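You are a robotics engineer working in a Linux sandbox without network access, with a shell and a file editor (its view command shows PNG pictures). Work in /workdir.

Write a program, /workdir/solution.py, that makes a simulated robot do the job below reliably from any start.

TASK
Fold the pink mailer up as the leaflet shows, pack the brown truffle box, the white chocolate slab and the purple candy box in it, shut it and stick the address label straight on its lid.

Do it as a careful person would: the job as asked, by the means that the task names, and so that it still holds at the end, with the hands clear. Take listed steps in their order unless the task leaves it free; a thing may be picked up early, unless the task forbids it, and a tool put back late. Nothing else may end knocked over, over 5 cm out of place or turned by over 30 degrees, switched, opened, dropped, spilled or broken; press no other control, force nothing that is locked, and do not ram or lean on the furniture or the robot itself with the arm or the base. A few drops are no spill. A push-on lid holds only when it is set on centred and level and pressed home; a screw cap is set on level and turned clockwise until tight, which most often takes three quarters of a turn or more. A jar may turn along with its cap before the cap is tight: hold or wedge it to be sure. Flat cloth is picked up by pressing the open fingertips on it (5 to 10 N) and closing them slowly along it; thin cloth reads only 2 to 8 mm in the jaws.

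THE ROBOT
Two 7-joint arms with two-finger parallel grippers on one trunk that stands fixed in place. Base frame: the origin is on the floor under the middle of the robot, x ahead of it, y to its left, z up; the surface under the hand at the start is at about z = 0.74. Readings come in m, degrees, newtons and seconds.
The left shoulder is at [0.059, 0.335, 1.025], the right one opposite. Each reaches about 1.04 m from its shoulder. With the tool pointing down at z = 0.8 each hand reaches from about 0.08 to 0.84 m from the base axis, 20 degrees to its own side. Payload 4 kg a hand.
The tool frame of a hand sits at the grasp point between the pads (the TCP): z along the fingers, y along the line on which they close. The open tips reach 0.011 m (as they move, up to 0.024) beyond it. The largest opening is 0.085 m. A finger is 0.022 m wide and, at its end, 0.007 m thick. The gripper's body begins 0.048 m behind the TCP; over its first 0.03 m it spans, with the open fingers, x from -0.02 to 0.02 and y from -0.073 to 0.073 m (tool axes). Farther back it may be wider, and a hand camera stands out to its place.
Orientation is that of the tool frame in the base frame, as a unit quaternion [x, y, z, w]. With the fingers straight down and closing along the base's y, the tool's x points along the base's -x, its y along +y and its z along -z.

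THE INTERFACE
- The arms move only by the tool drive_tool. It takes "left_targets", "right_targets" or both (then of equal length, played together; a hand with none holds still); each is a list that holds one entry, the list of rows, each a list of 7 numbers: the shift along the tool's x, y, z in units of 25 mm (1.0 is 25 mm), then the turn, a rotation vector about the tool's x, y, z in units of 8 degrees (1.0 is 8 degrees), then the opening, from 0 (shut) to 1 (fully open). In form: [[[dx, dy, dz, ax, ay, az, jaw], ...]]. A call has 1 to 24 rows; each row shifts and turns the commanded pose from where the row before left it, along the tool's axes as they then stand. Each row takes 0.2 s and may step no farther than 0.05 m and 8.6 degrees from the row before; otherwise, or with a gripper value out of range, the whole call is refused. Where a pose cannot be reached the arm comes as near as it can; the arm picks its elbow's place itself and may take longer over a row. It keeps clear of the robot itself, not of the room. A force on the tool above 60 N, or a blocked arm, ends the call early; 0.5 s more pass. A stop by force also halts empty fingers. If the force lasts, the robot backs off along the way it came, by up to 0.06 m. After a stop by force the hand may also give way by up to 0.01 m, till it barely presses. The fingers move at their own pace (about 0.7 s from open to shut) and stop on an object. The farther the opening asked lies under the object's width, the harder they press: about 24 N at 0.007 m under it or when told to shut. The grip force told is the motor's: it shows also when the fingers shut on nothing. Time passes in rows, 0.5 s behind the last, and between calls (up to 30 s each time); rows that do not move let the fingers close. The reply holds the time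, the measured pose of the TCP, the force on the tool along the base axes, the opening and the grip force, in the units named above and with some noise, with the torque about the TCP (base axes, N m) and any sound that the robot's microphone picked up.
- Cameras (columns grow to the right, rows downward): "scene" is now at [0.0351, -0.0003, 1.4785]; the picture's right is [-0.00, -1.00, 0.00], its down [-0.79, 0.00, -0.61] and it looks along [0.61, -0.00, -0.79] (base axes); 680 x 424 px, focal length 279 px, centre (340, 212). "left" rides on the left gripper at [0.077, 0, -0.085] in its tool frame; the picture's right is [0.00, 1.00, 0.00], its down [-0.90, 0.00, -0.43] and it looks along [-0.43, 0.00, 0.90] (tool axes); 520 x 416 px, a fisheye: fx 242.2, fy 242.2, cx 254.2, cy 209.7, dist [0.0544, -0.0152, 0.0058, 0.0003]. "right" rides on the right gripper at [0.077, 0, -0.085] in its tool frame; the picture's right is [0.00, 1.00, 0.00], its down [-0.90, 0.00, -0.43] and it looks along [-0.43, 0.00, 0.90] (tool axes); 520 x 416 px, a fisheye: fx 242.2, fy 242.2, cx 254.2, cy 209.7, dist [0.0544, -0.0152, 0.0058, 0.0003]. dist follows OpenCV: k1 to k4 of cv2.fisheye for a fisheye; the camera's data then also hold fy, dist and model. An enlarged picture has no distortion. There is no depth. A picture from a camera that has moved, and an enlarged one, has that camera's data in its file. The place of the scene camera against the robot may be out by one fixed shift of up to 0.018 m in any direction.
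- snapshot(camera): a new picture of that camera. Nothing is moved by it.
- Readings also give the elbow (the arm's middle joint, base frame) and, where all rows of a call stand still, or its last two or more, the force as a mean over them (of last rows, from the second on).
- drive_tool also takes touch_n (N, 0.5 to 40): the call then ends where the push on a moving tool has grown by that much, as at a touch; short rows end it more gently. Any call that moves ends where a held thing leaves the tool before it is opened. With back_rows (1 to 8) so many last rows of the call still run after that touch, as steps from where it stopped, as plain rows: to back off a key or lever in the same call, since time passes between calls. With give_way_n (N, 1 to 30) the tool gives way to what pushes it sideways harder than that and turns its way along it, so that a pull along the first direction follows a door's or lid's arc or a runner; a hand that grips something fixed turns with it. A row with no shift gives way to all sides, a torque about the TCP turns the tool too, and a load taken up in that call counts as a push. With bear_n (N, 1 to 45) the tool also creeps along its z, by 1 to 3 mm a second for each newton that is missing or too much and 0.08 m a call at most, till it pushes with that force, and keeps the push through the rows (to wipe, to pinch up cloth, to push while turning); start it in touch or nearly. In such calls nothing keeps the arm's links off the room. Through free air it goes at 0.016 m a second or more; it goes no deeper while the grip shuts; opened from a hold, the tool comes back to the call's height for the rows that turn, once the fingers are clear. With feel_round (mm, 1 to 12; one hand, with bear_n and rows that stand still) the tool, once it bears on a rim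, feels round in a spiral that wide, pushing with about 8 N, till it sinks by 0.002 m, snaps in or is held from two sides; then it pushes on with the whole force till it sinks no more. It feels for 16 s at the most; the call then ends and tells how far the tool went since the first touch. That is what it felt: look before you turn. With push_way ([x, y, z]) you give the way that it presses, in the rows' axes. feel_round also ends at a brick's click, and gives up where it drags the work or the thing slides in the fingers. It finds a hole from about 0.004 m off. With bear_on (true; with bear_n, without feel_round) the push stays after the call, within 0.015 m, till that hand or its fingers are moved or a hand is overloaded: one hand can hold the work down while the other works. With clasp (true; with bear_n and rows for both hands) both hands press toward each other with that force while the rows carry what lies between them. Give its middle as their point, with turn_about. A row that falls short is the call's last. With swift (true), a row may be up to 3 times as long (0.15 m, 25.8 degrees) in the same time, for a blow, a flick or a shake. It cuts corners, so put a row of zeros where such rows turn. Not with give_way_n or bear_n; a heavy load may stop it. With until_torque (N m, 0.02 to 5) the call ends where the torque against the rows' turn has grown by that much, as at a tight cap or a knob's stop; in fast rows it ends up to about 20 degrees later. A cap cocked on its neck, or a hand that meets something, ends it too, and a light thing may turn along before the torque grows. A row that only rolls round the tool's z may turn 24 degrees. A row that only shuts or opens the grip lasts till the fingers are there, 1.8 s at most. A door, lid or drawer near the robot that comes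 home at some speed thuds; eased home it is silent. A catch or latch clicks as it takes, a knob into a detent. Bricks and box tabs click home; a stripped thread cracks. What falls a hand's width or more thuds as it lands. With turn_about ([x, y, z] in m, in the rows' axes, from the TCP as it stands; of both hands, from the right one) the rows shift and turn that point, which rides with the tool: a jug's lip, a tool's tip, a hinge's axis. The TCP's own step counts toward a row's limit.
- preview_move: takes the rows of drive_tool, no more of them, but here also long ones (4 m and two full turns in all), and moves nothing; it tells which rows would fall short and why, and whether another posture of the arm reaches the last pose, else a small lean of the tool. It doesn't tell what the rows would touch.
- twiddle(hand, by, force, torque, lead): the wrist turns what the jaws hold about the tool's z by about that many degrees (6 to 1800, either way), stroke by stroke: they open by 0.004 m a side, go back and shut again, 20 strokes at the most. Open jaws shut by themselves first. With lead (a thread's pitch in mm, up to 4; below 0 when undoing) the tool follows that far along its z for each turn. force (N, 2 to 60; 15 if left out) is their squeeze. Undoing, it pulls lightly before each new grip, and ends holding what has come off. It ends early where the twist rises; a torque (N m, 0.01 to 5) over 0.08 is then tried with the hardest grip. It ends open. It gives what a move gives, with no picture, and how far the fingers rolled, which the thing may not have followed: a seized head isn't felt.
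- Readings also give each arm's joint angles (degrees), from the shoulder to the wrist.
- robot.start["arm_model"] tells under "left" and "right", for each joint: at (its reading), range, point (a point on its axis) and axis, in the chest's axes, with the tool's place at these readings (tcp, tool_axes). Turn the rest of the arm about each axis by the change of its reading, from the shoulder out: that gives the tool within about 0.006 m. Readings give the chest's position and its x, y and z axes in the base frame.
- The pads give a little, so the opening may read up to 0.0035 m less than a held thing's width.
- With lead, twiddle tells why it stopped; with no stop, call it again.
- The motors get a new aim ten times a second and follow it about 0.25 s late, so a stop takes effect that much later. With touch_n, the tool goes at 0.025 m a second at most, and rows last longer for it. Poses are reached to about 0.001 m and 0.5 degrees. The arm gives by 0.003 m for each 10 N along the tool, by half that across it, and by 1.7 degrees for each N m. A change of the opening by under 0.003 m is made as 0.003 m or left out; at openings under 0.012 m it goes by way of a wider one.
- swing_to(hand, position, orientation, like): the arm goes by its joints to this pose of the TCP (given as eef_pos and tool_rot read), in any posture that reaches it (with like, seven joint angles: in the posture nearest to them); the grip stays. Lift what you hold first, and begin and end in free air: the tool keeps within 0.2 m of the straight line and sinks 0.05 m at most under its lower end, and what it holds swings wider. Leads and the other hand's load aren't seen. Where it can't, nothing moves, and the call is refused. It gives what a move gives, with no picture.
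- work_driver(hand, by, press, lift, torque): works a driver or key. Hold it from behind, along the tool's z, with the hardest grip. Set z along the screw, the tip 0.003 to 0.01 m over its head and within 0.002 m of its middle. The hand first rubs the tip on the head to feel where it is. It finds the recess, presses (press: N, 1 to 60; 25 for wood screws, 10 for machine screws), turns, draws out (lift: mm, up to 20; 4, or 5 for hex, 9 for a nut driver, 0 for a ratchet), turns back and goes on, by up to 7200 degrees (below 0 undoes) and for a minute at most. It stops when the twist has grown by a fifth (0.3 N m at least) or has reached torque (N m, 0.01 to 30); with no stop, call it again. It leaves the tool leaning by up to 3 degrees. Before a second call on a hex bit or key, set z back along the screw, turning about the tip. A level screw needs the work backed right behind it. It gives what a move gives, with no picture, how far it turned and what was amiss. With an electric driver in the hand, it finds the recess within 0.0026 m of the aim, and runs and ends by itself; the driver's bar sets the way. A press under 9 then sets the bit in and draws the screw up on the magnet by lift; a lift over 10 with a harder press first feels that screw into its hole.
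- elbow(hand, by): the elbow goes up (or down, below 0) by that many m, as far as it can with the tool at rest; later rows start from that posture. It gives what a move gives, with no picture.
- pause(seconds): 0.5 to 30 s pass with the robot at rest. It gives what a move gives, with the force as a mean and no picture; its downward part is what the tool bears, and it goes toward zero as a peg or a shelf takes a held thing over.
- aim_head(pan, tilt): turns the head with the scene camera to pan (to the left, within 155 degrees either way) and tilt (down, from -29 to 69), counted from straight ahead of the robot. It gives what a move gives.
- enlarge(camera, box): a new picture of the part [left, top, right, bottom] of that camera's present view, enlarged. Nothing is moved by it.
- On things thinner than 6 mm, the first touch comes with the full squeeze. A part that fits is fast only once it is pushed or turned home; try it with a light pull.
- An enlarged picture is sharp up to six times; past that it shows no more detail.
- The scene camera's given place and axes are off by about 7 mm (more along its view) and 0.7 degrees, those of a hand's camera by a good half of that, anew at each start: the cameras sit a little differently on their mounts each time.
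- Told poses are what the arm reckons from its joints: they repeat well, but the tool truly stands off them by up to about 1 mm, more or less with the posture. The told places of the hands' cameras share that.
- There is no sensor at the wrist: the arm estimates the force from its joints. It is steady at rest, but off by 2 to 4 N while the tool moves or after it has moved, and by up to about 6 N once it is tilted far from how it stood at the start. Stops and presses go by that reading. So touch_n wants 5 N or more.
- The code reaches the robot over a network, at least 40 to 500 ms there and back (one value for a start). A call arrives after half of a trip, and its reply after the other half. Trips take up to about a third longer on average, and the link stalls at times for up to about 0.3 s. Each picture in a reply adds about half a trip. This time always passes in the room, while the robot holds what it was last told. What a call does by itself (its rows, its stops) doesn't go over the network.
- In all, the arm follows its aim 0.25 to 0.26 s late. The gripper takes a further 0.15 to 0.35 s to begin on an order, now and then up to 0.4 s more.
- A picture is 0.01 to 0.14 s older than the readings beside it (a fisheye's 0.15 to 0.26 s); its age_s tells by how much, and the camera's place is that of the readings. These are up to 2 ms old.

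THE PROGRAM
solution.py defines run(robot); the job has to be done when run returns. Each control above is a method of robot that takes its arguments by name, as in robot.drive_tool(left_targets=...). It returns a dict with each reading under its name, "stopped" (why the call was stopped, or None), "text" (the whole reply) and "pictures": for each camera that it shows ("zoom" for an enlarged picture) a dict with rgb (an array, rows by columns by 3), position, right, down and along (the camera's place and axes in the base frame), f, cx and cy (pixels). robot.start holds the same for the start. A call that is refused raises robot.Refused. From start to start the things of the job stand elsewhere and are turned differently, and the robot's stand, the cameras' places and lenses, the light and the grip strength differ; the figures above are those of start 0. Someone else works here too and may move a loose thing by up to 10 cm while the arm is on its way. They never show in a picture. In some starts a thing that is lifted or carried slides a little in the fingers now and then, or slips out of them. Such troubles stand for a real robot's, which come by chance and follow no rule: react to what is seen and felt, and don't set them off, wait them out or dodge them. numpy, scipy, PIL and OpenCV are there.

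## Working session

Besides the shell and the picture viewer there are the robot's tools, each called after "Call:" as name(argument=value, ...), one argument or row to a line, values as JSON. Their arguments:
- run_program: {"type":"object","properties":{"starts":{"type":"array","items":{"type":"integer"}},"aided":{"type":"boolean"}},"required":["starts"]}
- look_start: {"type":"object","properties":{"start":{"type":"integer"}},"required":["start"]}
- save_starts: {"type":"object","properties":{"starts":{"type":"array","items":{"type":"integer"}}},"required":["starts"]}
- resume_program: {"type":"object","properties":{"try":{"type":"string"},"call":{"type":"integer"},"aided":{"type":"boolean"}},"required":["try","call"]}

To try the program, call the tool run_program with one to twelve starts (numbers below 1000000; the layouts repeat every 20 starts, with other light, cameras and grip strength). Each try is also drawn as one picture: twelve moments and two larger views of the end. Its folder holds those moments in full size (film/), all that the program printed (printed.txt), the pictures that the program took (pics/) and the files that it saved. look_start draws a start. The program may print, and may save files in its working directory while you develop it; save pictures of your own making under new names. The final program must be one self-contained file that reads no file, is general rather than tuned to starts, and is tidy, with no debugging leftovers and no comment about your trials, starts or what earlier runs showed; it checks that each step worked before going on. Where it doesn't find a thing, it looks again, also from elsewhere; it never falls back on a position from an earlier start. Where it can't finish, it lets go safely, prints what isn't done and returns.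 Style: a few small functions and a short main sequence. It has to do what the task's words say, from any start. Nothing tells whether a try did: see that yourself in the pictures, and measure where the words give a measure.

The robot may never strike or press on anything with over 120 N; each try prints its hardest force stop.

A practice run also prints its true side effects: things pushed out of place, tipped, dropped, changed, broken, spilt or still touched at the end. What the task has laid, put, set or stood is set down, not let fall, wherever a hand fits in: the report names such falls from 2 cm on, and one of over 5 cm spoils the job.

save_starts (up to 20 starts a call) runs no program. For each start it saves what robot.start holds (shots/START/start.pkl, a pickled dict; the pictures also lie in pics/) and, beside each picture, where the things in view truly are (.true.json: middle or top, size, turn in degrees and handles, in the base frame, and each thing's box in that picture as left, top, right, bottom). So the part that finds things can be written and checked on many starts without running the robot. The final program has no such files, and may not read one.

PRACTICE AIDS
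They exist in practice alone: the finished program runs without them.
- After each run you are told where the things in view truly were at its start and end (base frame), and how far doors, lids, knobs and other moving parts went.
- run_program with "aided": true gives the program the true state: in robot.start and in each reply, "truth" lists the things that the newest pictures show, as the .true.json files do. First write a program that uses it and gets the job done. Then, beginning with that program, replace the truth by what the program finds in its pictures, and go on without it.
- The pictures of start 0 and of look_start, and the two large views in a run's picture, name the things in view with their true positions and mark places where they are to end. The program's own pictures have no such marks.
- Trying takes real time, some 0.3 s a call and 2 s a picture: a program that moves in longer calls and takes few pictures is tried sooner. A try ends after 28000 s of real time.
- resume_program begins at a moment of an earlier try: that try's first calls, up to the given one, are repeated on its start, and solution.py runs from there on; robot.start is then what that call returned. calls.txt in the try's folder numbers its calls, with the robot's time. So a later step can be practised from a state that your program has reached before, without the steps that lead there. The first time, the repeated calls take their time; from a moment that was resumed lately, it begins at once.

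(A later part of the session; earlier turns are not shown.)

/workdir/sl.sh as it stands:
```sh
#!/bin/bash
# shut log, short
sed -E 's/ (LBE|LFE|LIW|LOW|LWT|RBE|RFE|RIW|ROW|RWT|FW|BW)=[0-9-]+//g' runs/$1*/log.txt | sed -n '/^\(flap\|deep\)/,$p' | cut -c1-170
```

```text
truly, parts that move: pink mailer right back ear turns from 90 (shut) to 0 (open) degrees: 0 at the start, -39.6 to 169.8 on the way, 89.5 at the end; pink mailer right wall top turns from 90 (shut) to 0 (open) degrees: -0 at the start, -0 to 98.7 on the way, 92.8 at the end; pink mailer right outer wall turns from 90 (shut) to 0 (open) degrees: 0 at the start, -0.1 to 90 on the way, 89.6 at the end; pink mailer right inner wall turns from 90 (shut) to 0 (open) degrees: -0 at the start, -0 to 108.9 on the way, 86.6 at the end; pink mailer right lid wing turns from 90 (shut) to 0 (open) degrees: 0 at the start, 0 to 172 on the way, 91.5 at the end; pink mailer left inner wall turns from 90 (shut) to 0 (open) degrees: -0 at the start, -0 to 109 on the way, 84.4 at the end; pink mailer left back ear turns from 90 (shut) to 0 (open) degrees: 0 at the start, -78 to 168.9 on the way, 89.5 at the end; pink mailer back wall turns from 90 (shut) to 0 (open) degrees: -0 at the start, -0 to 162.5 on the way, 91.1 at the end
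Stopped: the lid does not go home. Not done: shut it, stick the label on.

start 84: the program ran to its end; ended at 620 s after 254 calls; force stops 0; side effects: none; picture: runs/058_start84/film.png
truly, at the start (base frame, m): pink mailer middle [0.465, -0.02, 0.749], turned -90.0 degrees; brown truffle box middle [0.53, 0.318, 0.757], turned -133.0 degrees; pink mailer inside top [0.469, -0.02, 0.751], turned -90.0 degrees; white chocolate slab middle [0.688, 0.226, 0.756], turned 98.0 degrees; purple candy box middle [0.64, 0.358, 0.757], turned 137.0 degrees; address label middle [0.513, -0.34, 0.824], turned -90.0 degrees; pink mailer left inner wall middle [0.465, 0.174, 0.749], turned to -0.0 degrees (shut 90.0, open 0.0); pink mailer left wall top middle [0.465, 0.14, 0.749], turned to -0.0 degrees (shut 90.0, open 0.0); pink mailer left outer wall middle [0.465, 0.105, 0.749], turned to 0.0 degrees (shut 90.0, open 0.0); pink mailer left back ear middle [0.552, 0.095, 0.749], turned to 0.0 degrees (shut 90.0, open 0.0); pink mailer left front ear middle [0.378, 0.095, 0.749], turned to -0.0 degrees (shut 90.0, open 0.0); pink mailer right outer wall middle [0.465, -0.145, 0.749], turned to 0.0 degrees (shut 90.0, open 0.0); pink mailer right wall top middle [0.465, -0.18, 0.749], turned to -0.0 degrees (shut 90.0, open 0.0); pink mailer right front ear middle [0.378, -0.135, 0.749], turned to -0.0 degrees (shut 90.0, open 0.0); pink mailer left lid wing middle [0.64, 0.085, 0.749], turned to 0.0 degrees (shut 90.0, open 0.0); pink mailer right inner wall middle [0.465, -0.214, 0.749], turned to -0.0 degrees (shut 90.0, open 0.0)
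truly, at the end (base frame, m): pink mailer inside top [0.473, -0.027, 0.751], turned -89.0 degrees; address label middle [0.473, -0.046, 0.812], turned -88.0 degrees; label feeder middle [0.572, -0.34, 0.785], turned -90.0 degrees; pink mailer right wall top middle [0.471, -0.117, 0.813], turned to 81.3 degrees (shut 90.0, open 0.0); red checked napkin middle [0.743, 0.513, 0.76], its own corners [[0.638, 0.536, 0.741], [0.693, 0.462, 0.741], [0.704, 0.433, 0.741], [0.855, 0.583, 0.741]], 26% lying open; pink t-shirt middle [0.716, -0.579, 0.772], its own corners (two of the hem, then the upper outer ends) [[0.72, -0.658, 0.741], [0.712, -0.586, 0.741], [0.814, -0.53, 0.741], [0.639, -0.634, 0.741]], the middle of its top edge [0.738, -0.495, 0.745], 20% lying open; pink mailer right outer wall middle [0.471, -0.12, 0.781], turned to 89.6 degrees (shut 90.0, open 0.0); pink mailer right inner wall middle [0.471, -0.113, 0.783], turned to 98.0 degrees (shut 90.0, open 0.0); pink mailer right lid wing middle [0.472, -0.108, 0.787], turned to 91.5 degrees (shut 90.0, open 0.0); pink mailer left wall top middle [0.468, 0.063, 0.813], turned to 89.2 degrees (shut 90.0, open 0.0); pink mailer left outer wall middle [0.468, 0.067, 0.781], turned to 89.6 degrees (shut 90.0, open 0.0); pink mailer left lid wing middle [0.469, 0.056, 0.787], turned to 89.0 degrees (shut 90.0, open 0.0); pink mailer left inner wall middle [0.468, 0.06, 0.782], turned to 90.2 degrees (shut 90.0, open 0.0); pink mailer lid middle [0.47, -0.027, 0.81], turned to 91.4 degrees (shut 90.0, open 0.0); pink mailer back wall middle [0.525, -0.026, 0.781], turned to 91.0 degrees (shut 90.0, open 0.0)
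truly, parts that move: pink mailer left inner wall turns from 90 (shut) to 0 (open) degrees: -0 at the start, -0 to 108.9 on the way, 90.2 at the end; pink mailer left wall top turns from 90 (shut) to 0 (open) degrees: -0 at the start, -0.8 to 98.3 on the way, 89.2 at the end; pink mailer left outer wall turns from 90 (shut) to 0 (open) degrees: 0 at the start, -4.7 to 90.1 on the way, 89.6 at the end; pink mailer left back ear turns from 90 (shut) to 0 (open) degrees: 0 at the start, -77.6 to 167.3 on the way, 89.5 at the end; pink mailer left front ear turns from 90 (shut) to 0 (open) degrees: -0 at the start, -0 to 158.1 on the way, 89.5 at the end; pink mailer right outer wall turns from 90 (shut) to 0 (open) degrees: 0 at the start, 0 to 90.1 on the way, 89.6 at the end; pink mailer right wall top turns from 90 (shut) to 0 (open) degrees: -0 at the start, -0 to 98.8 on the way, 81.3 at the end; pink mailer right front ear turns from 90 (shut) to 0 (open) degrees: -0 at the start, -0 to 158.4 on the way, 89.5 at the end

start 86: the program ran to its end; ended at 454 s after 192 calls; force stops 0; side effects: none; picture: runs/058_start86/film.png
truly, at the start (base frame, m): pink mailer middle [0.415, -0.02, 0.749], turned -90.0 degrees; brown truffle box middle [0.648, 0.333, 0.757], turned 59.0 degrees; pink mailer inside top [0.419, -0.02, 0.751], turned -90.0 degrees; white chocolate slab middle [0.507, 0.316, 0.756], turned 74.0 degrees; purple candy box middle [0.401, 0.367, 0.757], turned -123.0 degrees; address label middle [0.463, -0.34, 0.824], turned -90.0 degrees; pink mailer right back ear middle [0.502, -0.135, 0.749], turned to 0.0 degrees (shut 90.0, open 0.0); pink mailer right lid wing middle [0.59, -0.125, 0.749], turned to 0.0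 degrees (shut 90.0, open 0.0); pink mailer right outer wall middle [0.415, -0.145, 0.749], turned to 0.0 degrees (shut 90.0, open 0.0); pink mailer right wall top middle [0.415, -0.18, 0.749], turned to -0.0 degrees (shut 90.0, open 0.0); pink mailer right inner wall middle [0.415, -0.214, 0.749], turned to -0.0 degrees (shut 90.0, open 0.0); label feeder middle [0.521, -0.34, 0.785], turned -90.0 degrees; pink mailer back wall middle [0.503, -0.02, 0.749], turned to -0.0 degrees (shut 90.0, open 0.0); parcel board middle [0.51, -0.02, 0.744], turned -90.0 degrees; pink mailer lid middle [0.589, -0.02, 0.749], turned to 0.0 degrees (shut 90.0, open 0.0); pink mailer right front ear middle [0.328, -0.135, 0.749], turned to -0.0 degrees (shut 90.0, open 0.0)
truly, at the end (base frame, m): pink mailer middle [0.467, -0.022, 0.749], turned -82.0 degrees; brown truffle box middle [0.476, -0.081, 0.76], turned 8.0 degrees; pink mailer inside top [0.471, -0.022, 0.751], turned -82.0 degrees; white chocolate slab middle [0.467, 0.013, 0.759], turned 4.0 degrees; purple candy box middle [0.472, -0.029, 0.76], turned 5.0 degrees; address label middle [0.464, -0.34, 0.823], turned -90.0 degrees; label feeder middle [0.522, -0.34, 0.785], turned -90.0 degrees; red checked napkin middle [0.693, 0.513, 0.76], its own corners [[0.588, 0.537, 0.741], [0.643, 0.462, 0.741], [0.654, 0.434, 0.741], [0.804, 0.583, 0.741]], 26% lying open; pink t-shirt middle [0.666, -0.579, 0.772], its own corners (two of the hem, then the upper outer ends) [[0.671, -0.658, 0.741], [0.662, -0.586, 0.741], [0.764, -0.529, 0.741], [0.589, -0.633, 0.741]], the middle of its top edge [0.688, -0.495, 0.745], 20% lying open; pink mailer right wall top middle [0.479, -0.112, 0.812], turned to 91.6 degrees (shut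 90.0, open 0.0); pink mailer right lid wing middle [0.475, -0.103, 0.801], turned to 91.7 degrees (shut 90.0, open 0.0); pink mailer right outer wall middle [0.479, -0.115, 0.781], turned to 89.6 degrees (shut 90.0, open 0.0); pink mailer right inner wall middle [0.478, -0.108, 0.781], turned to 87.7 degrees (shut 90.0, open 0.0); pink mailer left wall top middle [0.454, 0.067, 0.812], turned to 92.2 degrees (shut 90.0, open 0.0); pink mailer left lid wing middle [0.453, 0.058, 0.801], turned to 90.4 degrees (shut 90.0, open 0.0); pink mailer left outer wall middle [0.454, 0.07, 0.781], turned to 89.6 degrees (shut 90.0, open 0.0)
truly, parts that move: pink mailer right back ear turns from 90 (shut) to 0 (open) degrees: 0 at the start, -39.2 to 172 on the way, 89.5 at the end; pink mailer right lid wing turns from 90 (shut) to 0 (open) degrees: 0 at the start, 0 to 172 on the way, 91.7 at the end; pink mailer right outer wall turns from 90 (shut) to 0 (open) degrees: 0 at the start, -0.1 to 90.2 on the way, 89.6 at the end; pink mailer right wall top turns from 90 (shut) to 0 (open) degrees: -0 at the start, -0 to 98.9 on the way, 91.6 at the end; pink mailer right inner wall turns from 90 (shut) to 0 (open) degrees: -0 at the start, -0 to 108.8 on the way, 87.7 at the end; pink mailer back wall turns from 90 (shut) to 0 (open) degrees: -0 at the start, -0 to 162.5 on the way, 90.6 at the end; pink mailer lid turns from 90 (shut) to 0 (open) degrees: 0 at the start, -1 to 78.1 on the way, 77.5 at the end; pink mailer right front ear turns from 90 (shut) to 0 (open) degrees: -0 at the start, -0 to 158.5 on the way, 89.5 at the end
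Stopped: the lid does not go home. Not done: shut it, stick the label on.

start 88: the program ran to its end; ended at 493 s after 219 calls; force stops 0; side effects: none; picture: runs/058_start88/film.png
truly, at the start (base frame, m): pink mailer middle [0.481, 0.013, 0.749], turned -71.0 degrees; brown truffle box middle [0.469, 0.418, 0.757], turned -83.0 degrees; pink mailer inside top [0.485, 0.014, 0.751], turned -71.0 degrees; white chocolate slab middle [0.54, 0.345, 0.756], turned -94.0 degrees; purple candy box middle [0.646, 0.378, 0.757], turned -51.0 degrees; address label middle [0.513, -0.29, 0.824], turned -90.0 degrees; pink mailer front wall middle [0.398, -0.015, 0.749], turned to 0.0 degrees (shut 90.0, open 0.0); pink mailer right front ear middle [0.435, -0.124, 0.749], turned to -0.0 degrees (shut 90.0, open 0.0); pink mailer left front ear middle [0.362, 0.095, 0.749], turned to -0.0 degrees (shut 90.0, open 0.0); pink mailer right outer wall middle [0.521, -0.106, 0.749], turned to 0.0 degrees (shut 90.0, open 0.0); pink mailer left outer wall middle [0.441, 0.132, 0.749], turned to 0.0 degrees (shut 90.0, open 0.0); pink mailer left inner wall middle [0.419, 0.197, 0.749], turned to -0.0 degrees (shut 90.0, open 0.0); pink mailer right wall top middle [0.532, -0.139, 0.749], turned to -0.0 degrees (shut 90.0, open 0.0); pink mailer left wall top middle [0.43, 0.165, 0.749], turned to -0.0 degrees (shut 90.0, open 0.0); pink mailer back wall middle [0.565, 0.041, 0.749], turned to -0.0 degrees (shut 90.0, open 0.0); parcel board middle [0.56, 0.03, 0.744], turned -90.0 degrees
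truly, at the end (base frame, m): pink mailer inside top [0.468, 0.022, 0.751], turned -87.0 degrees; address label middle [0.469, 0.003, 0.812], turned -84.0 degrees; label feeder middle [0.572, -0.29, 0.785], turned -90.0 degrees; pink t-shirt middle [0.716, -0.529, 0.772], its own corners (two of the hem, then the upper outer ends) [[0.72, -0.608, 0.741], [0.712, -0.536, 0.741], [0.814, -0.48, 0.741], [0.639, -0.584, 0.741]], the middle of its top edge [0.738, -0.445, 0.745], 20% lying open; pink mailer left wall top middle [0.459, 0.112, 0.812], turned to 92.8 degrees (shut 90.0, open 0.0); pink mailer left outer wall middle [0.459, 0.115, 0.781], turned to 89.6 degrees (shut 90.0, open 0.0); red checked napkin middle [0.743, 0.563, 0.76], its own corners [[0.638, 0.586, 0.741], [0.693, 0.512, 0.741], [0.704, 0.483, 0.741], [0.855, 0.633, 0.741]], 26% lying open; pink mailer left lid wing middle [0.461, 0.103, 0.787], turned to 90.8 degrees (shut 90.0, open 0.0); pink mailer left inner wall middle [0.459, 0.108, 0.781], turned to 86.6 degrees (shut 90.0, open 0.0); pink mailer right wall top middle [0.47, -0.069, 0.812], turned to 91.7 degrees (shut 90.0, open 0.0); pink mailer right outer wall middle [0.47, -0.072, 0.781], turned to 89.6 degrees (shut 90.0, open 0.0); pink mailer right inner wall middle [0.47, -0.065, 0.781], turned to 87.6 degrees (shut 90.0, open 0.0); pink mailer right lid wing middle [0.47, -0.06, 0.787], turned to 89.8 degrees (shut 90.0, open 0.0); pink mailer lid middle [0.465, 0.022, 0.81], turned to 91.4 degrees (shut 90.0, open 0.0)
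truly, parts that move: pink mailer front wall turns from 90 (shut) to 0 (open) degrees: 0 at the start, 0 to 89.7 on the way, 89.4 at the end; pink mailer right front ear turns from 90 (shut) to 0 (open) degrees: -0 at the start, -0 to 157.2 on the way, 89.5 at the end; pink mailer left front ear turns from 90 (shut) to 0 (open) degrees: -0 at the start, -0 to 157.8 on the way, 89.5 at the end; pink mailer right outer wall turns from 90 (shut) to 0 (open) degrees: 0 at the start, -0.1 to 90.2 on the way, 89.6 at the end; pink mailer left outer wall turns from 90 (shut) to 0 (open) degrees: 0 at the start, -2.9 to 90.1 on the way, 89.6 at the end; pink mailer left inner wall turns from 90 (shut) to 0 (open) degrees: -0 at the start, -0 to 110.4 on the way, 86.6 at the end; pink mailer right wall top turns from 90 (shut) to 0 (open) degrees: -0 at the start, -0 to 98.9 on the way, 91.7 at the end; pink mailer left wall top turns from 90 (shut) to 0 (open) degrees: -0 at the start, -1.5 to 98.9 on the way, 92.8 at the end

start 91: the program ran to its end; ended at 293 s after 123 calls; force stops 2, the hardest at 69 N; side effects: none; picture: runs/058_start91/film.png
truly, at the start (base frame, m): pink mailer middle [0.426, -0.143, 0.749], turned -50.0 degrees; brown truffle box middle [0.445, 0.264, 0.757], turned 51.0 degrees; pink mailer inside top [0.429, -0.14, 0.751], turned -50.0 degrees; white chocolate slab middle [0.294, 0.257, 0.756], turned -83.0 degrees; purple candy box middle [0.598, 0.162, 0.757], turned 147.0 degrees; address label middle [0.413, -0.44, 0.824], turned -90.0 degrees; pink mailer right outer wall middle [0.506, -0.239, 0.749], turned to 0.0 degrees (shut 90.0, open 0.0); pink mailer right wall top middle [0.528, -0.266, 0.749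], turned to -0.0 degrees (shut 90.0, open 0.0); pink mailer right back ear middle [0.566, -0.176, 0.749], turned to 0.0 degrees (shut 90.0, open 0.0); pink mailer right inner wall middle [0.55, -0.292, 0.749], turned to -0.0 degrees (shut 90.0, open 0.0); pink mailer right front ear middle [0.433, -0.287, 0.749], turned to -0.0 degrees (shut 90.0, open 0.0); parcel board middle [0.46, -0.12, 0.744], turned -90.0 degrees; pink mailer back wall middle [0.494, -0.086, 0.749], turned to -0.0 degrees (shut 90.0, open 0.0); pink mailer front wall middle [0.359, -0.199, 0.749], turned to 0.0 degrees (shut 90.0, open 0.0); pink mailer right lid wing middle [0.628, -0.112, 0.749], turned to 0.0 degrees (shut 90.0, open 0.0); pink mailer lid middle [0.56, -0.031, 0.749], turned to 0.0 degrees (shut 90.0, open 0.0)
truly, at the end (base frame, m): pink mailer middle [0.465, -0.128, 0.749], turned -85.0 degrees; brown truffle box middle [0.445, 0.264, 0.757], turned 51.0 degrees; pink mailer inside top [0.469, -0.127, 0.751], turned -85.0 degrees; white chocolate slab middle [0.294, 0.257, 0.756], turned -83.0 degrees; purple candy box middle [0.598, 0.162, 0.757], turned 147.0 degrees; address label middle [0.414, -0.44, 0.823], turned -90.0 degrees; label feeder middle [0.471, -0.44, 0.785], turned -90.0 degrees; pink mailer right lid wing middle [0.578, -0.224, 0.858], turned to 0.0 degrees (shut 90.0, open 0.0); pink mailer right inner wall middle [0.482, -0.321, 0.752], turned to 1.2 degrees (shut 90.0, open 0.0); red checked napkin middle [0.643, 0.413, 0.76], its own corners [[0.538, 0.437, 0.741], [0.593, 0.362, 0.741], [0.604, 0.334, 0.741], [0.754, 0.483, 0.741]], 26% lying open; pink mailer right back ear middle [0.544, -0.236, 0.777], turned to -0.1 degrees (shut 90.0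, open 0.0); pink mailer right wall top middle [0.479, -0.287, 0.75], turned to 1.1 degrees (shut 90.0, open 0.0); pink mailer tuck flap middle [0.592, -0.117, 0.936], turned to 19.7 degrees (shut 90.0, open 0.0); pink mailer right front ear middle [0.402, -0.249, 0.774], turned to 0.0 degrees (shut 90.0, open 0.0); pink mailer right outer wall middle [0.476, -0.252, 0.75], turned to 0.5 degrees (shut 90.0, open 0.0); pink mailer lid middle [0.569, -0.119, 0.858], turned to -0.5 degrees (shut 90.0, open 0.0)
truly, parts that move: pink mailer right outer wall turns from 90 (shut) to 0 (open) degrees: 0 at the start, 0 to 2.3 on the way, 0.5 at the end; pink mailer right wall top turns from 90 (shut) to 0 (open) degrees: -0 at the start, -0 to 1.8 on the way, 1.1 at the end; pink mailer right back ear turns from 90 (shut) to 0 (open) degrees: 0 at the start, -0.7 to 0 on the way, -0.1 at the end; pink mailer right inner wall turns from 90 (shut) to 0 (open) degrees: -0 at the start, -0 to 1.2 on the way, 1.2 at the end; pink mailer right front ear turns from 90 (shut) to 0 (open) degrees: -0 at the start, -0 to -0 on the way, 0 at the end; pink mailer back wall turns from 90 (shut) to 0 (open) degrees: -0 at the start, -0 to 139.2 on the way, 66.8 at the end; pink mailer front wall turns from 90 (shut) to 0 (open) degrees: 0 at the start, 0 to 91.9 on the way, 55.5 at the end; pink mailer right lid wing turns from 90 (shut) to 0 (open) degrees: 0 at the start, 0 to 0 on the way, 0 at the end
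Stopped: the left wall does not lock. Not done: fold the mailer, pack it, shut it, stick the label on.

start 93: the program ran to its end; ended at 310 s after 136 calls; force stops 0; side effects: none; picture: runs/058_start93/film.png
truly, at the start (base frame, m): pink mailer middle [0.493, 0.034, 0.749], turned -104.0 degrees; brown truffle box middle [0.411, 0.318, 0.757], turned -84.0 degrees; pink mailer inside top [0.497, 0.033, 0.751], turned -104.0 degrees; white chocolate slab middle [0.492, 0.4, 0.756], turned 102.0 degrees; purple candy box middle [0.583, 0.355, 0.757], turned -116.0 degrees; address label middle [0.521, -0.291, 0.824], turned -89.0 degrees; pink mailer right back ear middle [0.549, -0.099, 0.749], turned to 0.0 degrees (shut 90.0, open 0.0); pink mailer right outer wall middle [0.462, -0.087, 0.749], turned to 0.0 degrees (shut 90.0, open 0.0); pink mailer right wall top middle [0.454, -0.121, 0.749], turned to -0.0 degrees (shut 90.0, open 0.0); pink mailer right lid wing middle [0.636, -0.111, 0.749], turned to 0.0 degrees (shut 90.0, open 0.0); pink mailer right inner wall middle [0.445, -0.154, 0.749], turned to -0.0 degrees (shut 90.0, open 0.0); pink mailer back wall middle [0.578, 0.012, 0.749], turned to -0.0 degrees (shut 90.0, open 0.0); parcel board middle [0.565, 0.03, 0.744], turned -89.0 degrees; pink mailer lid middle [0.662, -0.009, 0.749], turned to 0.0 degrees (shut 90.0, open 0.0); label feeder middle [0.579, -0.29, 0.785], turned -89.0 degrees; pink mailer right front ear middle [0.381, -0.056, 0.749], turned to -0.0 degrees (shut 90.0, open 0.0)
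truly, at the end (base frame, m): pink mailer middle [0.472, 0.02, 0.749], turned -90.0 degrees; brown truffle box middle [0.477, -0.026, 0.771], turned -176.0 degrees; pink mailer inside top [0.476, 0.02, 0.751], turned -90.0 degrees; white chocolate slab middle [0.492, 0.4, 0.756], turned 102.0 degrees; purple candy box middle [0.584, 0.355, 0.757], turned -116.0 degrees; address label middle [0.522, -0.291, 0.823], turned -89.0 degrees; label feeder middle [0.58, -0.29, 0.785], turned -89.0 degrees; pink mailer left lid wing middle [0.53, 0.126, 0.868], turned to 0.1 degrees (shut 90.0, open 0.0); pink t-shirt middle [0.716, -0.529, 0.772], its own corners (two of the hem, then the upper outer ends) [[0.72, -0.608, 0.741], [0.712, -0.536, 0.741], [0.814, -0.48, 0.741], [0.639, -0.584, 0.741]], the middle of its top edge [0.738, -0.445, 0.745], 20% lying open; pink mailer right lid wing middle [0.529, -0.085, 0.868], turned to 0.1 degrees (shut 90.0, open 0.0); pink mailer left wall top middle [0.473, 0.111, 0.812], turned to 92.4 degrees (shut 90.0, open 0.0); pink mailer left outer wall middle [0.473, 0.114, 0.781], turned to 89.6 degrees (shut 90.0, open 0.0); red checked napkin middle [0.743, 0.563, 0.76], its own corners [[0.638, 0.586, 0.741], [0.693, 0.512, 0.741], [0.704, 0.483, 0.741], [0.855, 0.633, 0.741]], 26% lying open; pink mailer tuck flap middle [0.525, 0.02, 0.95], turned to 11.2 degrees (shut 90.0, open 0.0); pink mailer left inner wall middle [0.473, 0.107, 0.781], turned to 87.0 degrees (shut 90.0, open 0.0); pink mailer left front ear middle [0.441, 0.111, 0.78], turned to 89.5 degrees (shut 90.0, open 0.0)
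truly, parts that move: pink mailer right back ear turns from 90 (shut) to 0 (open) degrees: 0 at the start, -39.5 to 172 on the way, 89.5 at the end; pink mailer right outer wall turns from 90 (shut) to 0 (open) degrees: 0 at the start, -0.1 to 90.4 on the way, 89.6 at the end; pink mailer right wall top turns from 90 (shut) to 0 (open) degrees: -0 at the start, -0 to 98.9 on the way, 89.5 at the end; pink mailer right lid wing turns from 90 (shut) to 0 (open) degrees: 0 at the start, 0 to 0.1 on the way, 0.1 at the end; pink mailer right inner wall turns from 90 (shut) to 0 (open) degrees: -0 at the start, -0 to 108.7 on the way, 89.8 at the end; pink mailer back wall turns from 90 (shut) to 0 (open) degrees: -0 at the start, -0.1 to 162.6 on the way, 89.7 at the end; pink mailer lid turns from 90 (shut) to 0 (open) degrees: 0 at the start, -1.2 to 5.9 on the way, -0.1 at the end; pink mailer right front ear turns from 90 (shut) to 0 (open) degrees: -0 at the start, -0 to 156.8 on the way, 89.5 at the end
Stopped: the brown truffle box is not to be seen. Not done: pack it, shut it, stick the label on.

start 97: the program ran to its end; ended at 537 s after 206 calls; force stops 0; side effects: none; picture: runs/058_start97/film.png
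truly, at the start (base frame, m): pink mailer middle [0.509, -0.042, 0.749], turned -31.0 degrees; brown truffle box middle [0.383, 0.231, 0.757], turned 97.0 degrees; pink mailer inside top [0.511, -0.038, 0.751], turned -31.0 degrees; white chocolate slab middle [0.483, 0.36, 0.756], turned 67.0 degrees; purple candy box middle [0.594, 0.341, 0.757], turned 38.0 degrees; address label middle [0.463, -0.34, 0.824], turned -90.0 degrees; pink mailer right front ear middle [0.563, -0.175, 0.749], turned to -0.0 degrees (shut 90.0, open 0.0); pink mailer front wall middle [0.464, -0.117, 0.749], turned to 0.0 degrees (shut 90.0, open 0.0); label feeder middle [0.521, -0.34, 0.785], turned -90.0 degrees; pink mailer right outer wall middle [0.616, -0.106, 0.749], turned to 0.0 degrees (shut 90.0, open 0.0); pink mailer right wall top middle [0.646, -0.124, 0.749], turned to -0.0 degrees (shut 90.0, open 0.0); parcel board middle [0.51, -0.02, 0.744], turned -90.0 degrees; pink mailer right inner wall middle [0.676, -0.141, 0.749], turned to -0.0 degrees (shut 90.0, open 0.0); pink mailer left lid wing middle [0.508, 0.162, 0.749], turned to 0.0 degrees (shut 90.0, open 0.0); pink mailer tuck flap middle [0.641, 0.179, 0.749], turned to 0.0 degrees (shut 90.0, open 0.0); pink mailer left front ear middle [0.366, -0.057, 0.749], turned to -0.0 degrees (shut 90.0, open 0.0)
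truly, at the end (base frame, m): pink mailer inside top [0.476, -0.034, 0.751], turned -89.0 degrees; address label middle [0.478, -0.053, 0.812], turned -87.0 degrees; label feeder middle [0.522, -0.34, 0.785], turned -90.0 degrees; red checked napkin middle [0.693, 0.513, 0.76], its own corners [[0.588, 0.537, 0.741], [0.643, 0.462, 0.741], [0.654, 0.434, 0.741], [0.804, 0.583, 0.741]], 26% lying open; pink t-shirt middle [0.666, -0.579, 0.772], its own corners (two of the hem, then the upper outer ends) [[0.671, -0.658, 0.741], [0.662, -0.586, 0.741], [0.764, -0.529, 0.741], [0.589, -0.633, 0.741]], the middle of its top edge [0.688, -0.495, 0.745], 20% lying open; pink mailer right wall top middle [0.474, -0.124, 0.812], turned to 92.0 degrees (shut 90.0, open 0.0); pink mailer right outer wall middle [0.474, -0.127, 0.781], turned to 89.6 degrees (shut 90.0, open 0.0); pink mailer right lid wing middle [0.475, -0.115, 0.787], turned to 91.6 degrees (shut 90.0, open 0.0); pink mailer right inner wall middle [0.474, -0.12, 0.781], turned to 87.4 degrees (shut 90.0, open 0.0); pink mailer left wall top middle [0.471, 0.056, 0.812], turned to 92.4 degrees (shut 90.0, open 0.0); pink mailer left outer wall middle [0.47, 0.06, 0.781], turned to 89.6 degrees (shut 90.0, open 0.0); pink mailer lid middle [0.473, -0.034, 0.81], turned to 91.5 degrees (shut 90.0, open 0.0); pink mailer left lid wing middle [0.472, 0.048, 0.787], turned to 89.0 degrees (shut 90.0, open 0.0); pink mailer left inner wall middle [0.471, 0.052, 0.781], turned to 87.0 degrees (shut 90.0, open 0.0); pink mailer back wall middle [0.528, -0.033, 0.781], turned to 90.9 degrees (shut 90.0, open 0.0)
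truly, parts that move: pink mailer right front ear turns from 90 (shut) to 0 (open) degrees: -0 at the start, -0 to 155.9 on the way, 89.5 at the end; pink mailer front wall turns from 90 (shut) to 0 (open) degrees: 0 at the start, 0 to 90.5 on the way, 89.4 at the end; pink mailer right outer wall turns from 90 (shut) to 0 (open) degrees: 0 at the start, 0 to 90 on the way, 89.6 at the end; pink mailer right wall top turns from 90 (shut) to 0 (open) degrees: -0 at the start, -0 to 98.7 on the way, 92 at the end; pink mailer right inner wall turns from 90 (shut) to 0 (open) degrees: -0 at the start, -0 to 109.3 on the way, 87.4 at the end; pink mailer left lid wing turns from 90 (shut) to 0 (open) degrees: 0 at the start, 0 to 149.8 on the way, 89 at the end; pink mailer tuck flap turns from 90 (shut) to 0 (open) degrees: 0 at the start, 0 to 120 on the way, 88.1 at the end; pink mailer left front ear turns from 90 (shut) to 0 (open) degrees: -0 at the start, -0 to 160.6 on the way, 89.5 at the end

start 99: the program ran to its end; ended at 468 s after 207 calls; force stops 0; side effects: none; picture: runs/058_start99/film.png
truly, at the start (base frame, m): pink mailer middle [0.589, -0.028, 0.749], turned -150.0 degrees; brown truffle box middle [0.62, 0.182, 0.757], turned -171.0 degrees; pink mailer inside top [0.591, -0.031, 0.751], turned -150.0 degrees; white chocolate slab middle [0.416, 0.208, 0.756], turned 63.0 degrees; purple candy box middle [0.716, 0.26, 0.757], turned 149.0 degrees; address label middle [0.563, -0.44, 0.824], turned -90.0 degrees; pink mailer front wall middle [0.546, 0.049, 0.749], turned to 0.0 degrees (shut 90.0, open 0.0); pink mailer left front ear middle [0.646, 0.104, 0.749], turned to -0.0 degrees (shut 90.0, open 0.0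); pink mailer right front ear middle [0.446, -0.009, 0.749], turned to -0.0 degrees (shut 90.0, open 0.0); pink mailer right inner wall middle [0.42, -0.123, 0.749], turned to -0.0 degrees (shut 90.0, open 0.0); pink mailer right wall top middle [0.45, -0.107, 0.749], turned to -0.0 degrees (shut 90.0, open 0.0); pink mailer right back ear middle [0.532, -0.16, 0.749], turned to 0.0 degrees (shut 90.0, open 0.0); pink mailer right outer wall middle [0.48, -0.089, 0.749], turned to 0.0 degrees (shut 90.0, open 0.0); pink mailer left outer wall middle [0.698, 0.034, 0.749], turned to 0.0 degrees (shut 90.0, open 0.0); pink mailer right lid wing middle [0.584, -0.232, 0.749], turned to 0.0 degrees (shut 90.0, open 0.0); pink mailer left wall top middle [0.728, 0.051, 0.749], turned to -0.0 degrees (shut 90.0, open 0.0)
truly, at the end (base frame, m): pink mailer inside top [0.473, -0.12, 0.751], turned -87.0 degrees; address label middle [0.471, -0.139, 0.812], turned -84.0 degrees; label feeder middle [0.622, -0.44, 0.785], turned -90.0 degrees; pink mailer right wall top middle [0.474, -0.21, 0.812], turned to 92.6 degrees (shut 90.0, open 0.0); pink mailer right outer wall middle [0.474, -0.214, 0.781], turned to 89.6 degrees (shut 90.0, open 0.0); pink mailer right lid wing middle [0.474, -0.201, 0.787], turned to 92.8 degrees (shut 90.0, open 0.0); pink mailer right inner wall middle [0.473, -0.207, 0.781], turned to 86.7 degrees (shut 90.0, open 0.0); pink mailer lid middle [0.469, -0.12, 0.81], turned to 91.5 degrees (shut 90.0, open 0.0); pink mailer back wall middle [0.525, -0.117, 0.781], turned to 90.9 degrees (shut 90.0, open 0.0); red checked napkin middle [0.793, 0.413, 0.76], its own corners [[0.688, 0.437, 0.741], [0.743, 0.362, 0.741], [0.754, 0.334, 0.741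], [0.904, 0.483, 0.741]], 26% lying open; pink mailer tuck flap middle [0.415, -0.123, 0.78], turned to 88.1 degrees (shut 90.0, open 0.0); pink mailer front wall middle [0.412, -0.123, 0.781], turned to 89.4 degrees (shut 90.0, open 0.0); parcel board middle [0.611, -0.12, 0.744], turned -90.0 degrees; pink mailer left wall top middle [0.464, -0.03, 0.813], turned to 82.1 degrees (shut 90.0, open 0.0); pink mailer left lid wing middle [0.466, -0.039, 0.787], turned to 90.9 degrees (shut 90.0, open 0.0); pink mailer left inner wall middle [0.464, -0.034, 0.782], turned to 97.2 degrees (shut 90.0, open 0.0)
truly, parts that move: pink mailer front wall turns from 90 (shut) to 0 (open) degrees: 0 at the start, 0 to 103.4 on the way, 89.4 at the end; pink mailer left front ear turns from 90 (shut) to 0 (open) degrees: -0 at the start, -0 to 159.1 on the way, 89.5 at the end; pink mailer right front ear turns from 90 (shut) to 0 (open) degrees: -0 at the start, -0 to 155.6 on the way, 89.5 at the end; pink mailer right inner wall turns from 90 (shut) to 0 (open) degrees: -0 at the start, -0 to 109.4 on the way, 86.7 at the end; pink mailer right wall top turns from 90 (shut) to 0 (open) degrees: -0 at the start, -0 to 98.3 on the way, 92.6 at the end; pink mailer right back ear turns from 90 (shut) to 0 (open) degrees: 0 at the start, -36.3 to 172 on the way, 89.5 at the end; pink mailer right outer wall turns from 90 (shut) to 0 (open) degrees: 0 at the start, -0.1 to 90.2 on the way, 89.6 at the end; pink mailer left outer wall turns from 90 (shut) to 0 (open) degrees: 0 at the start, -5.3 to 90.3 on the way, 89.6 at the end
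```

```bash
cd /workdir; for s in 83 86; do echo == $s; ./sl.sh 058_start$s | head -24; done; echo; for s in 80 81 84 88 97 99; do echo == $s; ./sl.sh 058_start$s | grep -E '^(free|lowered|f120|in |on top)'; done
```

```text
== 83
deep     t426 l 58,65,140 F-0,2,8 w3.2 | d0,0,2 y0 tilt1 TF=14
frest    t433 l 58,65,140 F2,2,9 w2.8 r 44,43,212 F-1,-0,-1 w0.0 | d0,0,2 y0 TF=54
squeezed t440 l 58,64,140 F1,2,8 w3.2 r 56,-63,132 F-3,-0,1 w6.0 | d0,-1,2 y0 RLW=172 TF=54
rrest    t442 l 58,63,140 F2,-0,8 w3.2 r 55,-116,131 F-1,-3,0 w49.7 | d1,-2,2 y0 RLW=92 TF=54
flap     t448 l 58,63,140 F1,-0,9 w3.2 r 44,1,191 F-1,-2,-1 w2.8 | d1,-2,1 y0 RLW=92 TF=38
off      t451 l 95,176,164 F2,1,-0 w49.9 r 46,1,191 F-2,-2,9 w2.8 | d1,-2,1 y0 RLW=92 TF=40
forked   t455 l 52,64,132 F4,-1,0 w16.1 r 45,1,191 F-3,-3,10 w2.8 | d1,-2,1 y0 LLW=149 RLW=92 TF=40
free     t457 l 51,65,132 F3,1,2 w15.2 r 7,-6,238 F-0,-2,-0 w40.0 | d1,-1,1 y0 LLW=150 RLW=92 TF=42
lowered  t463 l 5,64,107 F3,3,3 w15.2 r -19,-82,81 F-0,-4,2 w0.0 | d-2,-1,1 y3 LLW=150 RLW=102
at flap  t467 l 4,64,106 F5,2,2 w15.6 r -53,43,169 F-2,-0,-1 w0.0 | d-2,-1,1 y3 LLW=151 L=42 TF=42
NOTE t469 stopped in row 5 (left hand): the held thing left the tool
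f120     t470 l 5,63,105 F5,-0,3 w15.6 r -44,43,103 F-5,-0,1 w0.0 | d-1,-2,1 y3 LLW=150 L=43 TF=124
NOTE t471 left hand out of reach, approached as far as the arm can: row 1 (row 1: joint 6, 7 at its end (1 is at the shoulder); short by 0.007 m and 5.0 degrees) [70.0, 8
in       t471 l 4,63,103 F3,2,2 w15.2 r -46,42,95 F-3,-1,3 w0.0 | d0,-2,1 y3 LLW=151 L=45 TF=124
on top   t473 l 3,62,103 F-0,-0,-2 w14.7 r -14,-4,120 F-1,-0,4 w0.0 | d10,-3,1 y1 LLW=171 L=58 RLW=92 TF=66
NOTE t474 left hand out of reach, approached as far as the arm can: row 1 (row 1: joint 6, 7 at its end (1 is at the shoulder); short by 0.007 m and 5.0 degrees) [70.0, 8
out      t474 l 3,62,102 F-1,2,0 w14.7 r -14,-4,120 F-0,0,3 w0.0 | d10,-3,1 y1 LLW=169 L=58 RLW=92 TF=66
pressed  t478 l 3,65,93 F4,5,-19 w16.8 r -20,-2,97 F-6,-4,44 w0.0 | d15,6,9 y-1 tilt5 LLW=172 L=75 RLW=92 TF=66
NOTE t484 left hand out of reach, approached as far as the arm can: row 5 (row 5: joint 6, 7 at its end (1 is at the shoulder); short by 0.029 m and 0.0 degrees) [71.0, 8
== 86
deep     t387 l 58,64,141 F0,0,11 w3.3 | d2,-0,2 y-0 TF=11
frest    t394 l 58,64,141 F-1,1,11 w2.6 r 44,42,211 F-0,-0,-0 w0.0 | d2,-1,2 y-0 TF=54
squeezed t401 l 58,63,141 F1,-1,10 w2.6 r 56,-63,132 F-2,2,-1 w6.3 | d2,-0,2 y-0 RLW=172 TF=54
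rrest    t403 l 58,63,141 F-0,-1,9 w2.6 r 57,-116,130 F0,2,-1 w50.5 | d1,-1,2 y-0 RLW=92 TF=54
flap     t409 l 58,63,141 F-0,-2,10 w2.6 r 44,0,191 F-1,-1,-0 w2.6 | d2,-1,1 y-0 RLW=92 TF=38
off      t412 l 95,174,166 F1,-1,-1 w50.2 r 45,-0,191 F-1,-3,7 w2.6 | d2,-1,1 y-0 RLW=92 TF=39
forked   t415 l 52,64,132 F2,-0,-2 w14.5 r 45,-0,190 F-2,-2,8 w2.6 | d2,-1,1 y-0 LLW=152 RLW=92 TF=39
free     t417 l 51,64,132 F1,-1,-2 w13.9 r 8,-6,238 F-1,0,-1 w39.9 | d1,-1,2 y-0 LLW=152 RLW=92 TF=41
NOTE t422 stopped in row 5 (left hand): the held thing left the tool
lowered  t425 l 4,64,109 F-1,-1,4 w15.5 r -19,-83,81 F-0,-1,1 w0.0 | d-10,-3,1 y7 LLW=151 RLW=103
at flap  t430 l 4,64,108 F-1,-1,3 w15.5 r -53,41,168 F-0,0,-0 w0.0 | d-10,-3,1 y7 LLW=149 L=33 TF=45
NOTE t431 stopped in row 4 (left hand): the held thing left the tool
f120     t432 l 5,65,106 F3,-1,0 w14.9 r -45,43,104 F-8,-0,4 w0.0 | d-7,-3,1 y6 LLW=149 L=37 TF=129
in       t434 l -9,63,86 F1,-4,7 w15.5 r -58,41,77 F-1,-1,-1 w0.0 | d-3,-2,2 y8 LLW=147 L=61 TF=127
on top   t436 l -9,64,85 F0,-3,4 w16.5 r -25,-5,105 F-0,1,6 w0.0 | d-3,-2,1 y8 LLW=152 L=65 RLW=92 TF=104
out      t440 l -1,180,160 F-0,0,-1 w16.8 r -25,-5,103 F0,-0,2 w0.0 | d-3,-1,1 y8 LLW=90 L=66 RLW=92 TF=104
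pressed  t443 l -1,180,160 F-0,-0,-1 w16.8 r -30,-5,84 F-1,-11,48 w0.0 | d-3,-1,1 y8 LLW=90 L=78 RLW=92 TF=99

== 80
free     t412 l 52,65,132 F2,-0,-1 w16.4 r 8,-6,239 F-1,0,2 w40.0 | d1,-1,1 y0 LLW=147 RLW=91 TF=41
lowered  t417 l 3,65,106 F4,1,0 w16.4 r -19,-82,81 F-5,-1,3 w0.0 | d-0,-1,1 y1 LLW=146 RLW=104
f120     t424 l 5,65,105 F6,-1,-1 w16.8 r -45,42,102 F-6,-0,2 w0.0 | d1,-1,1 y0 LLW=146 L=45 TF=116
in       t426 l -5,65,85 F4,1,2 w16.8 r -58,42,77 F-4,-1,3 w0.0 | d3,-1,1 y1 LLW=145 L=65 TF=107
on top   t428 l -6,65,84 F5,0,-0 w15.2 r -25,-4,104 F1,1,9 w0.0 | d3,-1,1 y1 LLW=149 L=67 RLW=91 TF=104
== 81
free     t413 l 51,65,132 F-0,1,2 w16.5 r 7,-6,239 F1,2,-1 w40.0 | d2,1,1 y1 LLW=150 RLW=91 TF=41
lowered  t423 l 2,63,107 F-0,1,5 w16.7 r -19,-83,81 F-1,-0,-0 w0.0 | d-2,-0,1 y3 LLW=149 RLW=100
f120     t429 l 4,64,106 F3,1,2 w16.7 r -44,43,102 F-6,1,-1 w0.0 | d-0,-0,1 y2 LLW=148 L=43 TF=121
in       t431 l -7,64,86 F2,1,5 w17.3 r -58,41,76 F-4,-1,0 w0.0 | d2,1,1 y4 LLW=147 L=64 TF=113
on top   t432 l -8,64,83 F2,2,3 w15.1 r -25,-5,104 F-2,-1,5 w0.0 | d2,1,1 y4 LLW=150 L=66 RLW=91 TF=104
== 84
free     t539 l 52,64,132 F-1,0,1 w16.5 r 7,-6,238 F-0,-3,0 w40.0 | d1,-0,1 y-1 LLW=148 RLW=92 TF=41
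lowered  t548 l 3,64,107 F-1,1,5 w16.8 r -20,-83,81 F-2,-4,-4 w0.0 | d-1,-1,1 y1 LLW=148 RLW=101
f120     t554 l 5,64,106 F1,1,4 w16.8 r -45,43,101 F-5,-1,0 w0.0 | d0,-1,1 y0 LLW=147 L=43 TF=117
in       t556 l -7,64,85 F-1,1,5 w17.1 r -58,42,76 F-2,-2,1 w0.0 | d1,-1,1 y1 LLW=147 L=65 TF=110
on top   t558 l -7,64,84 F-1,1,5 w15.7 r -26,-4,104 F0,0,5 w0.0 | d1,-1,1 y1 LLW=152 L=67 RLW=92 TF=104
== 88
free     t421 l 51,64,132 F-3,-1,-2 w15.2 r 7,-6,238 F2,-1,-2 w40.0 | d1,-0,1 y0 LLW=151 RLW=90 TF=41
lowered  t428 l 3,63,109 F-1,-1,0 w15.2 r -20,-83,81 F-0,-3,-1 w0.0 | d-11,-2,1 y6 LLW=151 RLW=103
f120     t434 l 3,64,106 F1,1,-2 w15.2 r -45,44,103 F-4,1,2 w0.0 | d-6,-2,1 y3 LLW=150 L=40 TF=128
in       t435 l -9,63,86 F-0,1,4 w16.1 r -57,42,77 F-1,-1,-2 w0.0 | d-6,-2,1 y3 LLW=148 L=62 TF=127
on top   t437 l -10,63,84 F-4,1,-0 w14.7 r -25,-5,104 F-1,-1,5 w0.0 | d-5,-2,1 y3 LLW=150 L=65 RLW=90 TF=104
== 97
free     t454 l 51,65,133 F1,-0,0 w16.7 r 8,-6,239 F-1,1,-1 w40.1 | d1,-0,1 y0 LLW=148 RLW=92 TF=41
lowered  t460 l 3,64,106 F0,-2,3 w17.3 r -18,-82,81 F-3,1,0 w0.0 | d-2,-1,1 y2 LLW=147 RLW=104
f120     t469 l 5,64,106 F3,-2,1 w17.3 r -44,43,103 F-6,2,-1 w0.0 | d0,-2,1 y2 LLW=146 L=43 TF=120
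in       t470 l -7,64,86 F1,-0,5 w17.3 r -58,42,77 F-3,0,-1 w0.0 | d0,-2,1 y2 LLW=146 L=64 TF=112
on top   t473 l -8,63,85 F0,-1,5 w15.6 r -24,-3,104 F-0,3,4 w0.0 | d0,-2,1 y2 LLW=150 L=67 RLW=92 TF=104
== 99
free     t395 l 51,64,133 F-2,1,-1 w16.5 r 7,-7,239 F1,-1,-3 w39.9 | d2,-0,2 y0 LLW=149 RLW=93 TF=42
lowered  t401 l 3,64,107 F-1,1,3 w16.8 r -19,-83,81 F2,-3,0 w0.0 | d1,-0,2 y1 LLW=148 RLW=100
f120     t407 l 5,65,107 F1,2,0 w16.8 r -44,42,103 F-4,0,-0 w0.0 | d2,-0,2 y1 LLW=148 L=45 TF=118
in       t408 l -6,64,86 F0,4,6 w16.8 r -57,41,77 F-1,-1,-1 w0.0 | d3,0,2 y2 LLW=148 L=65 TF=109
on top   t411 l -7,64,86 F-1,2,1 w15.2 r -24,-5,103 F1,-2,4 w0.0 | d3,0,2 y2 LLW=156 L=68 RLW=93 TF=104
```

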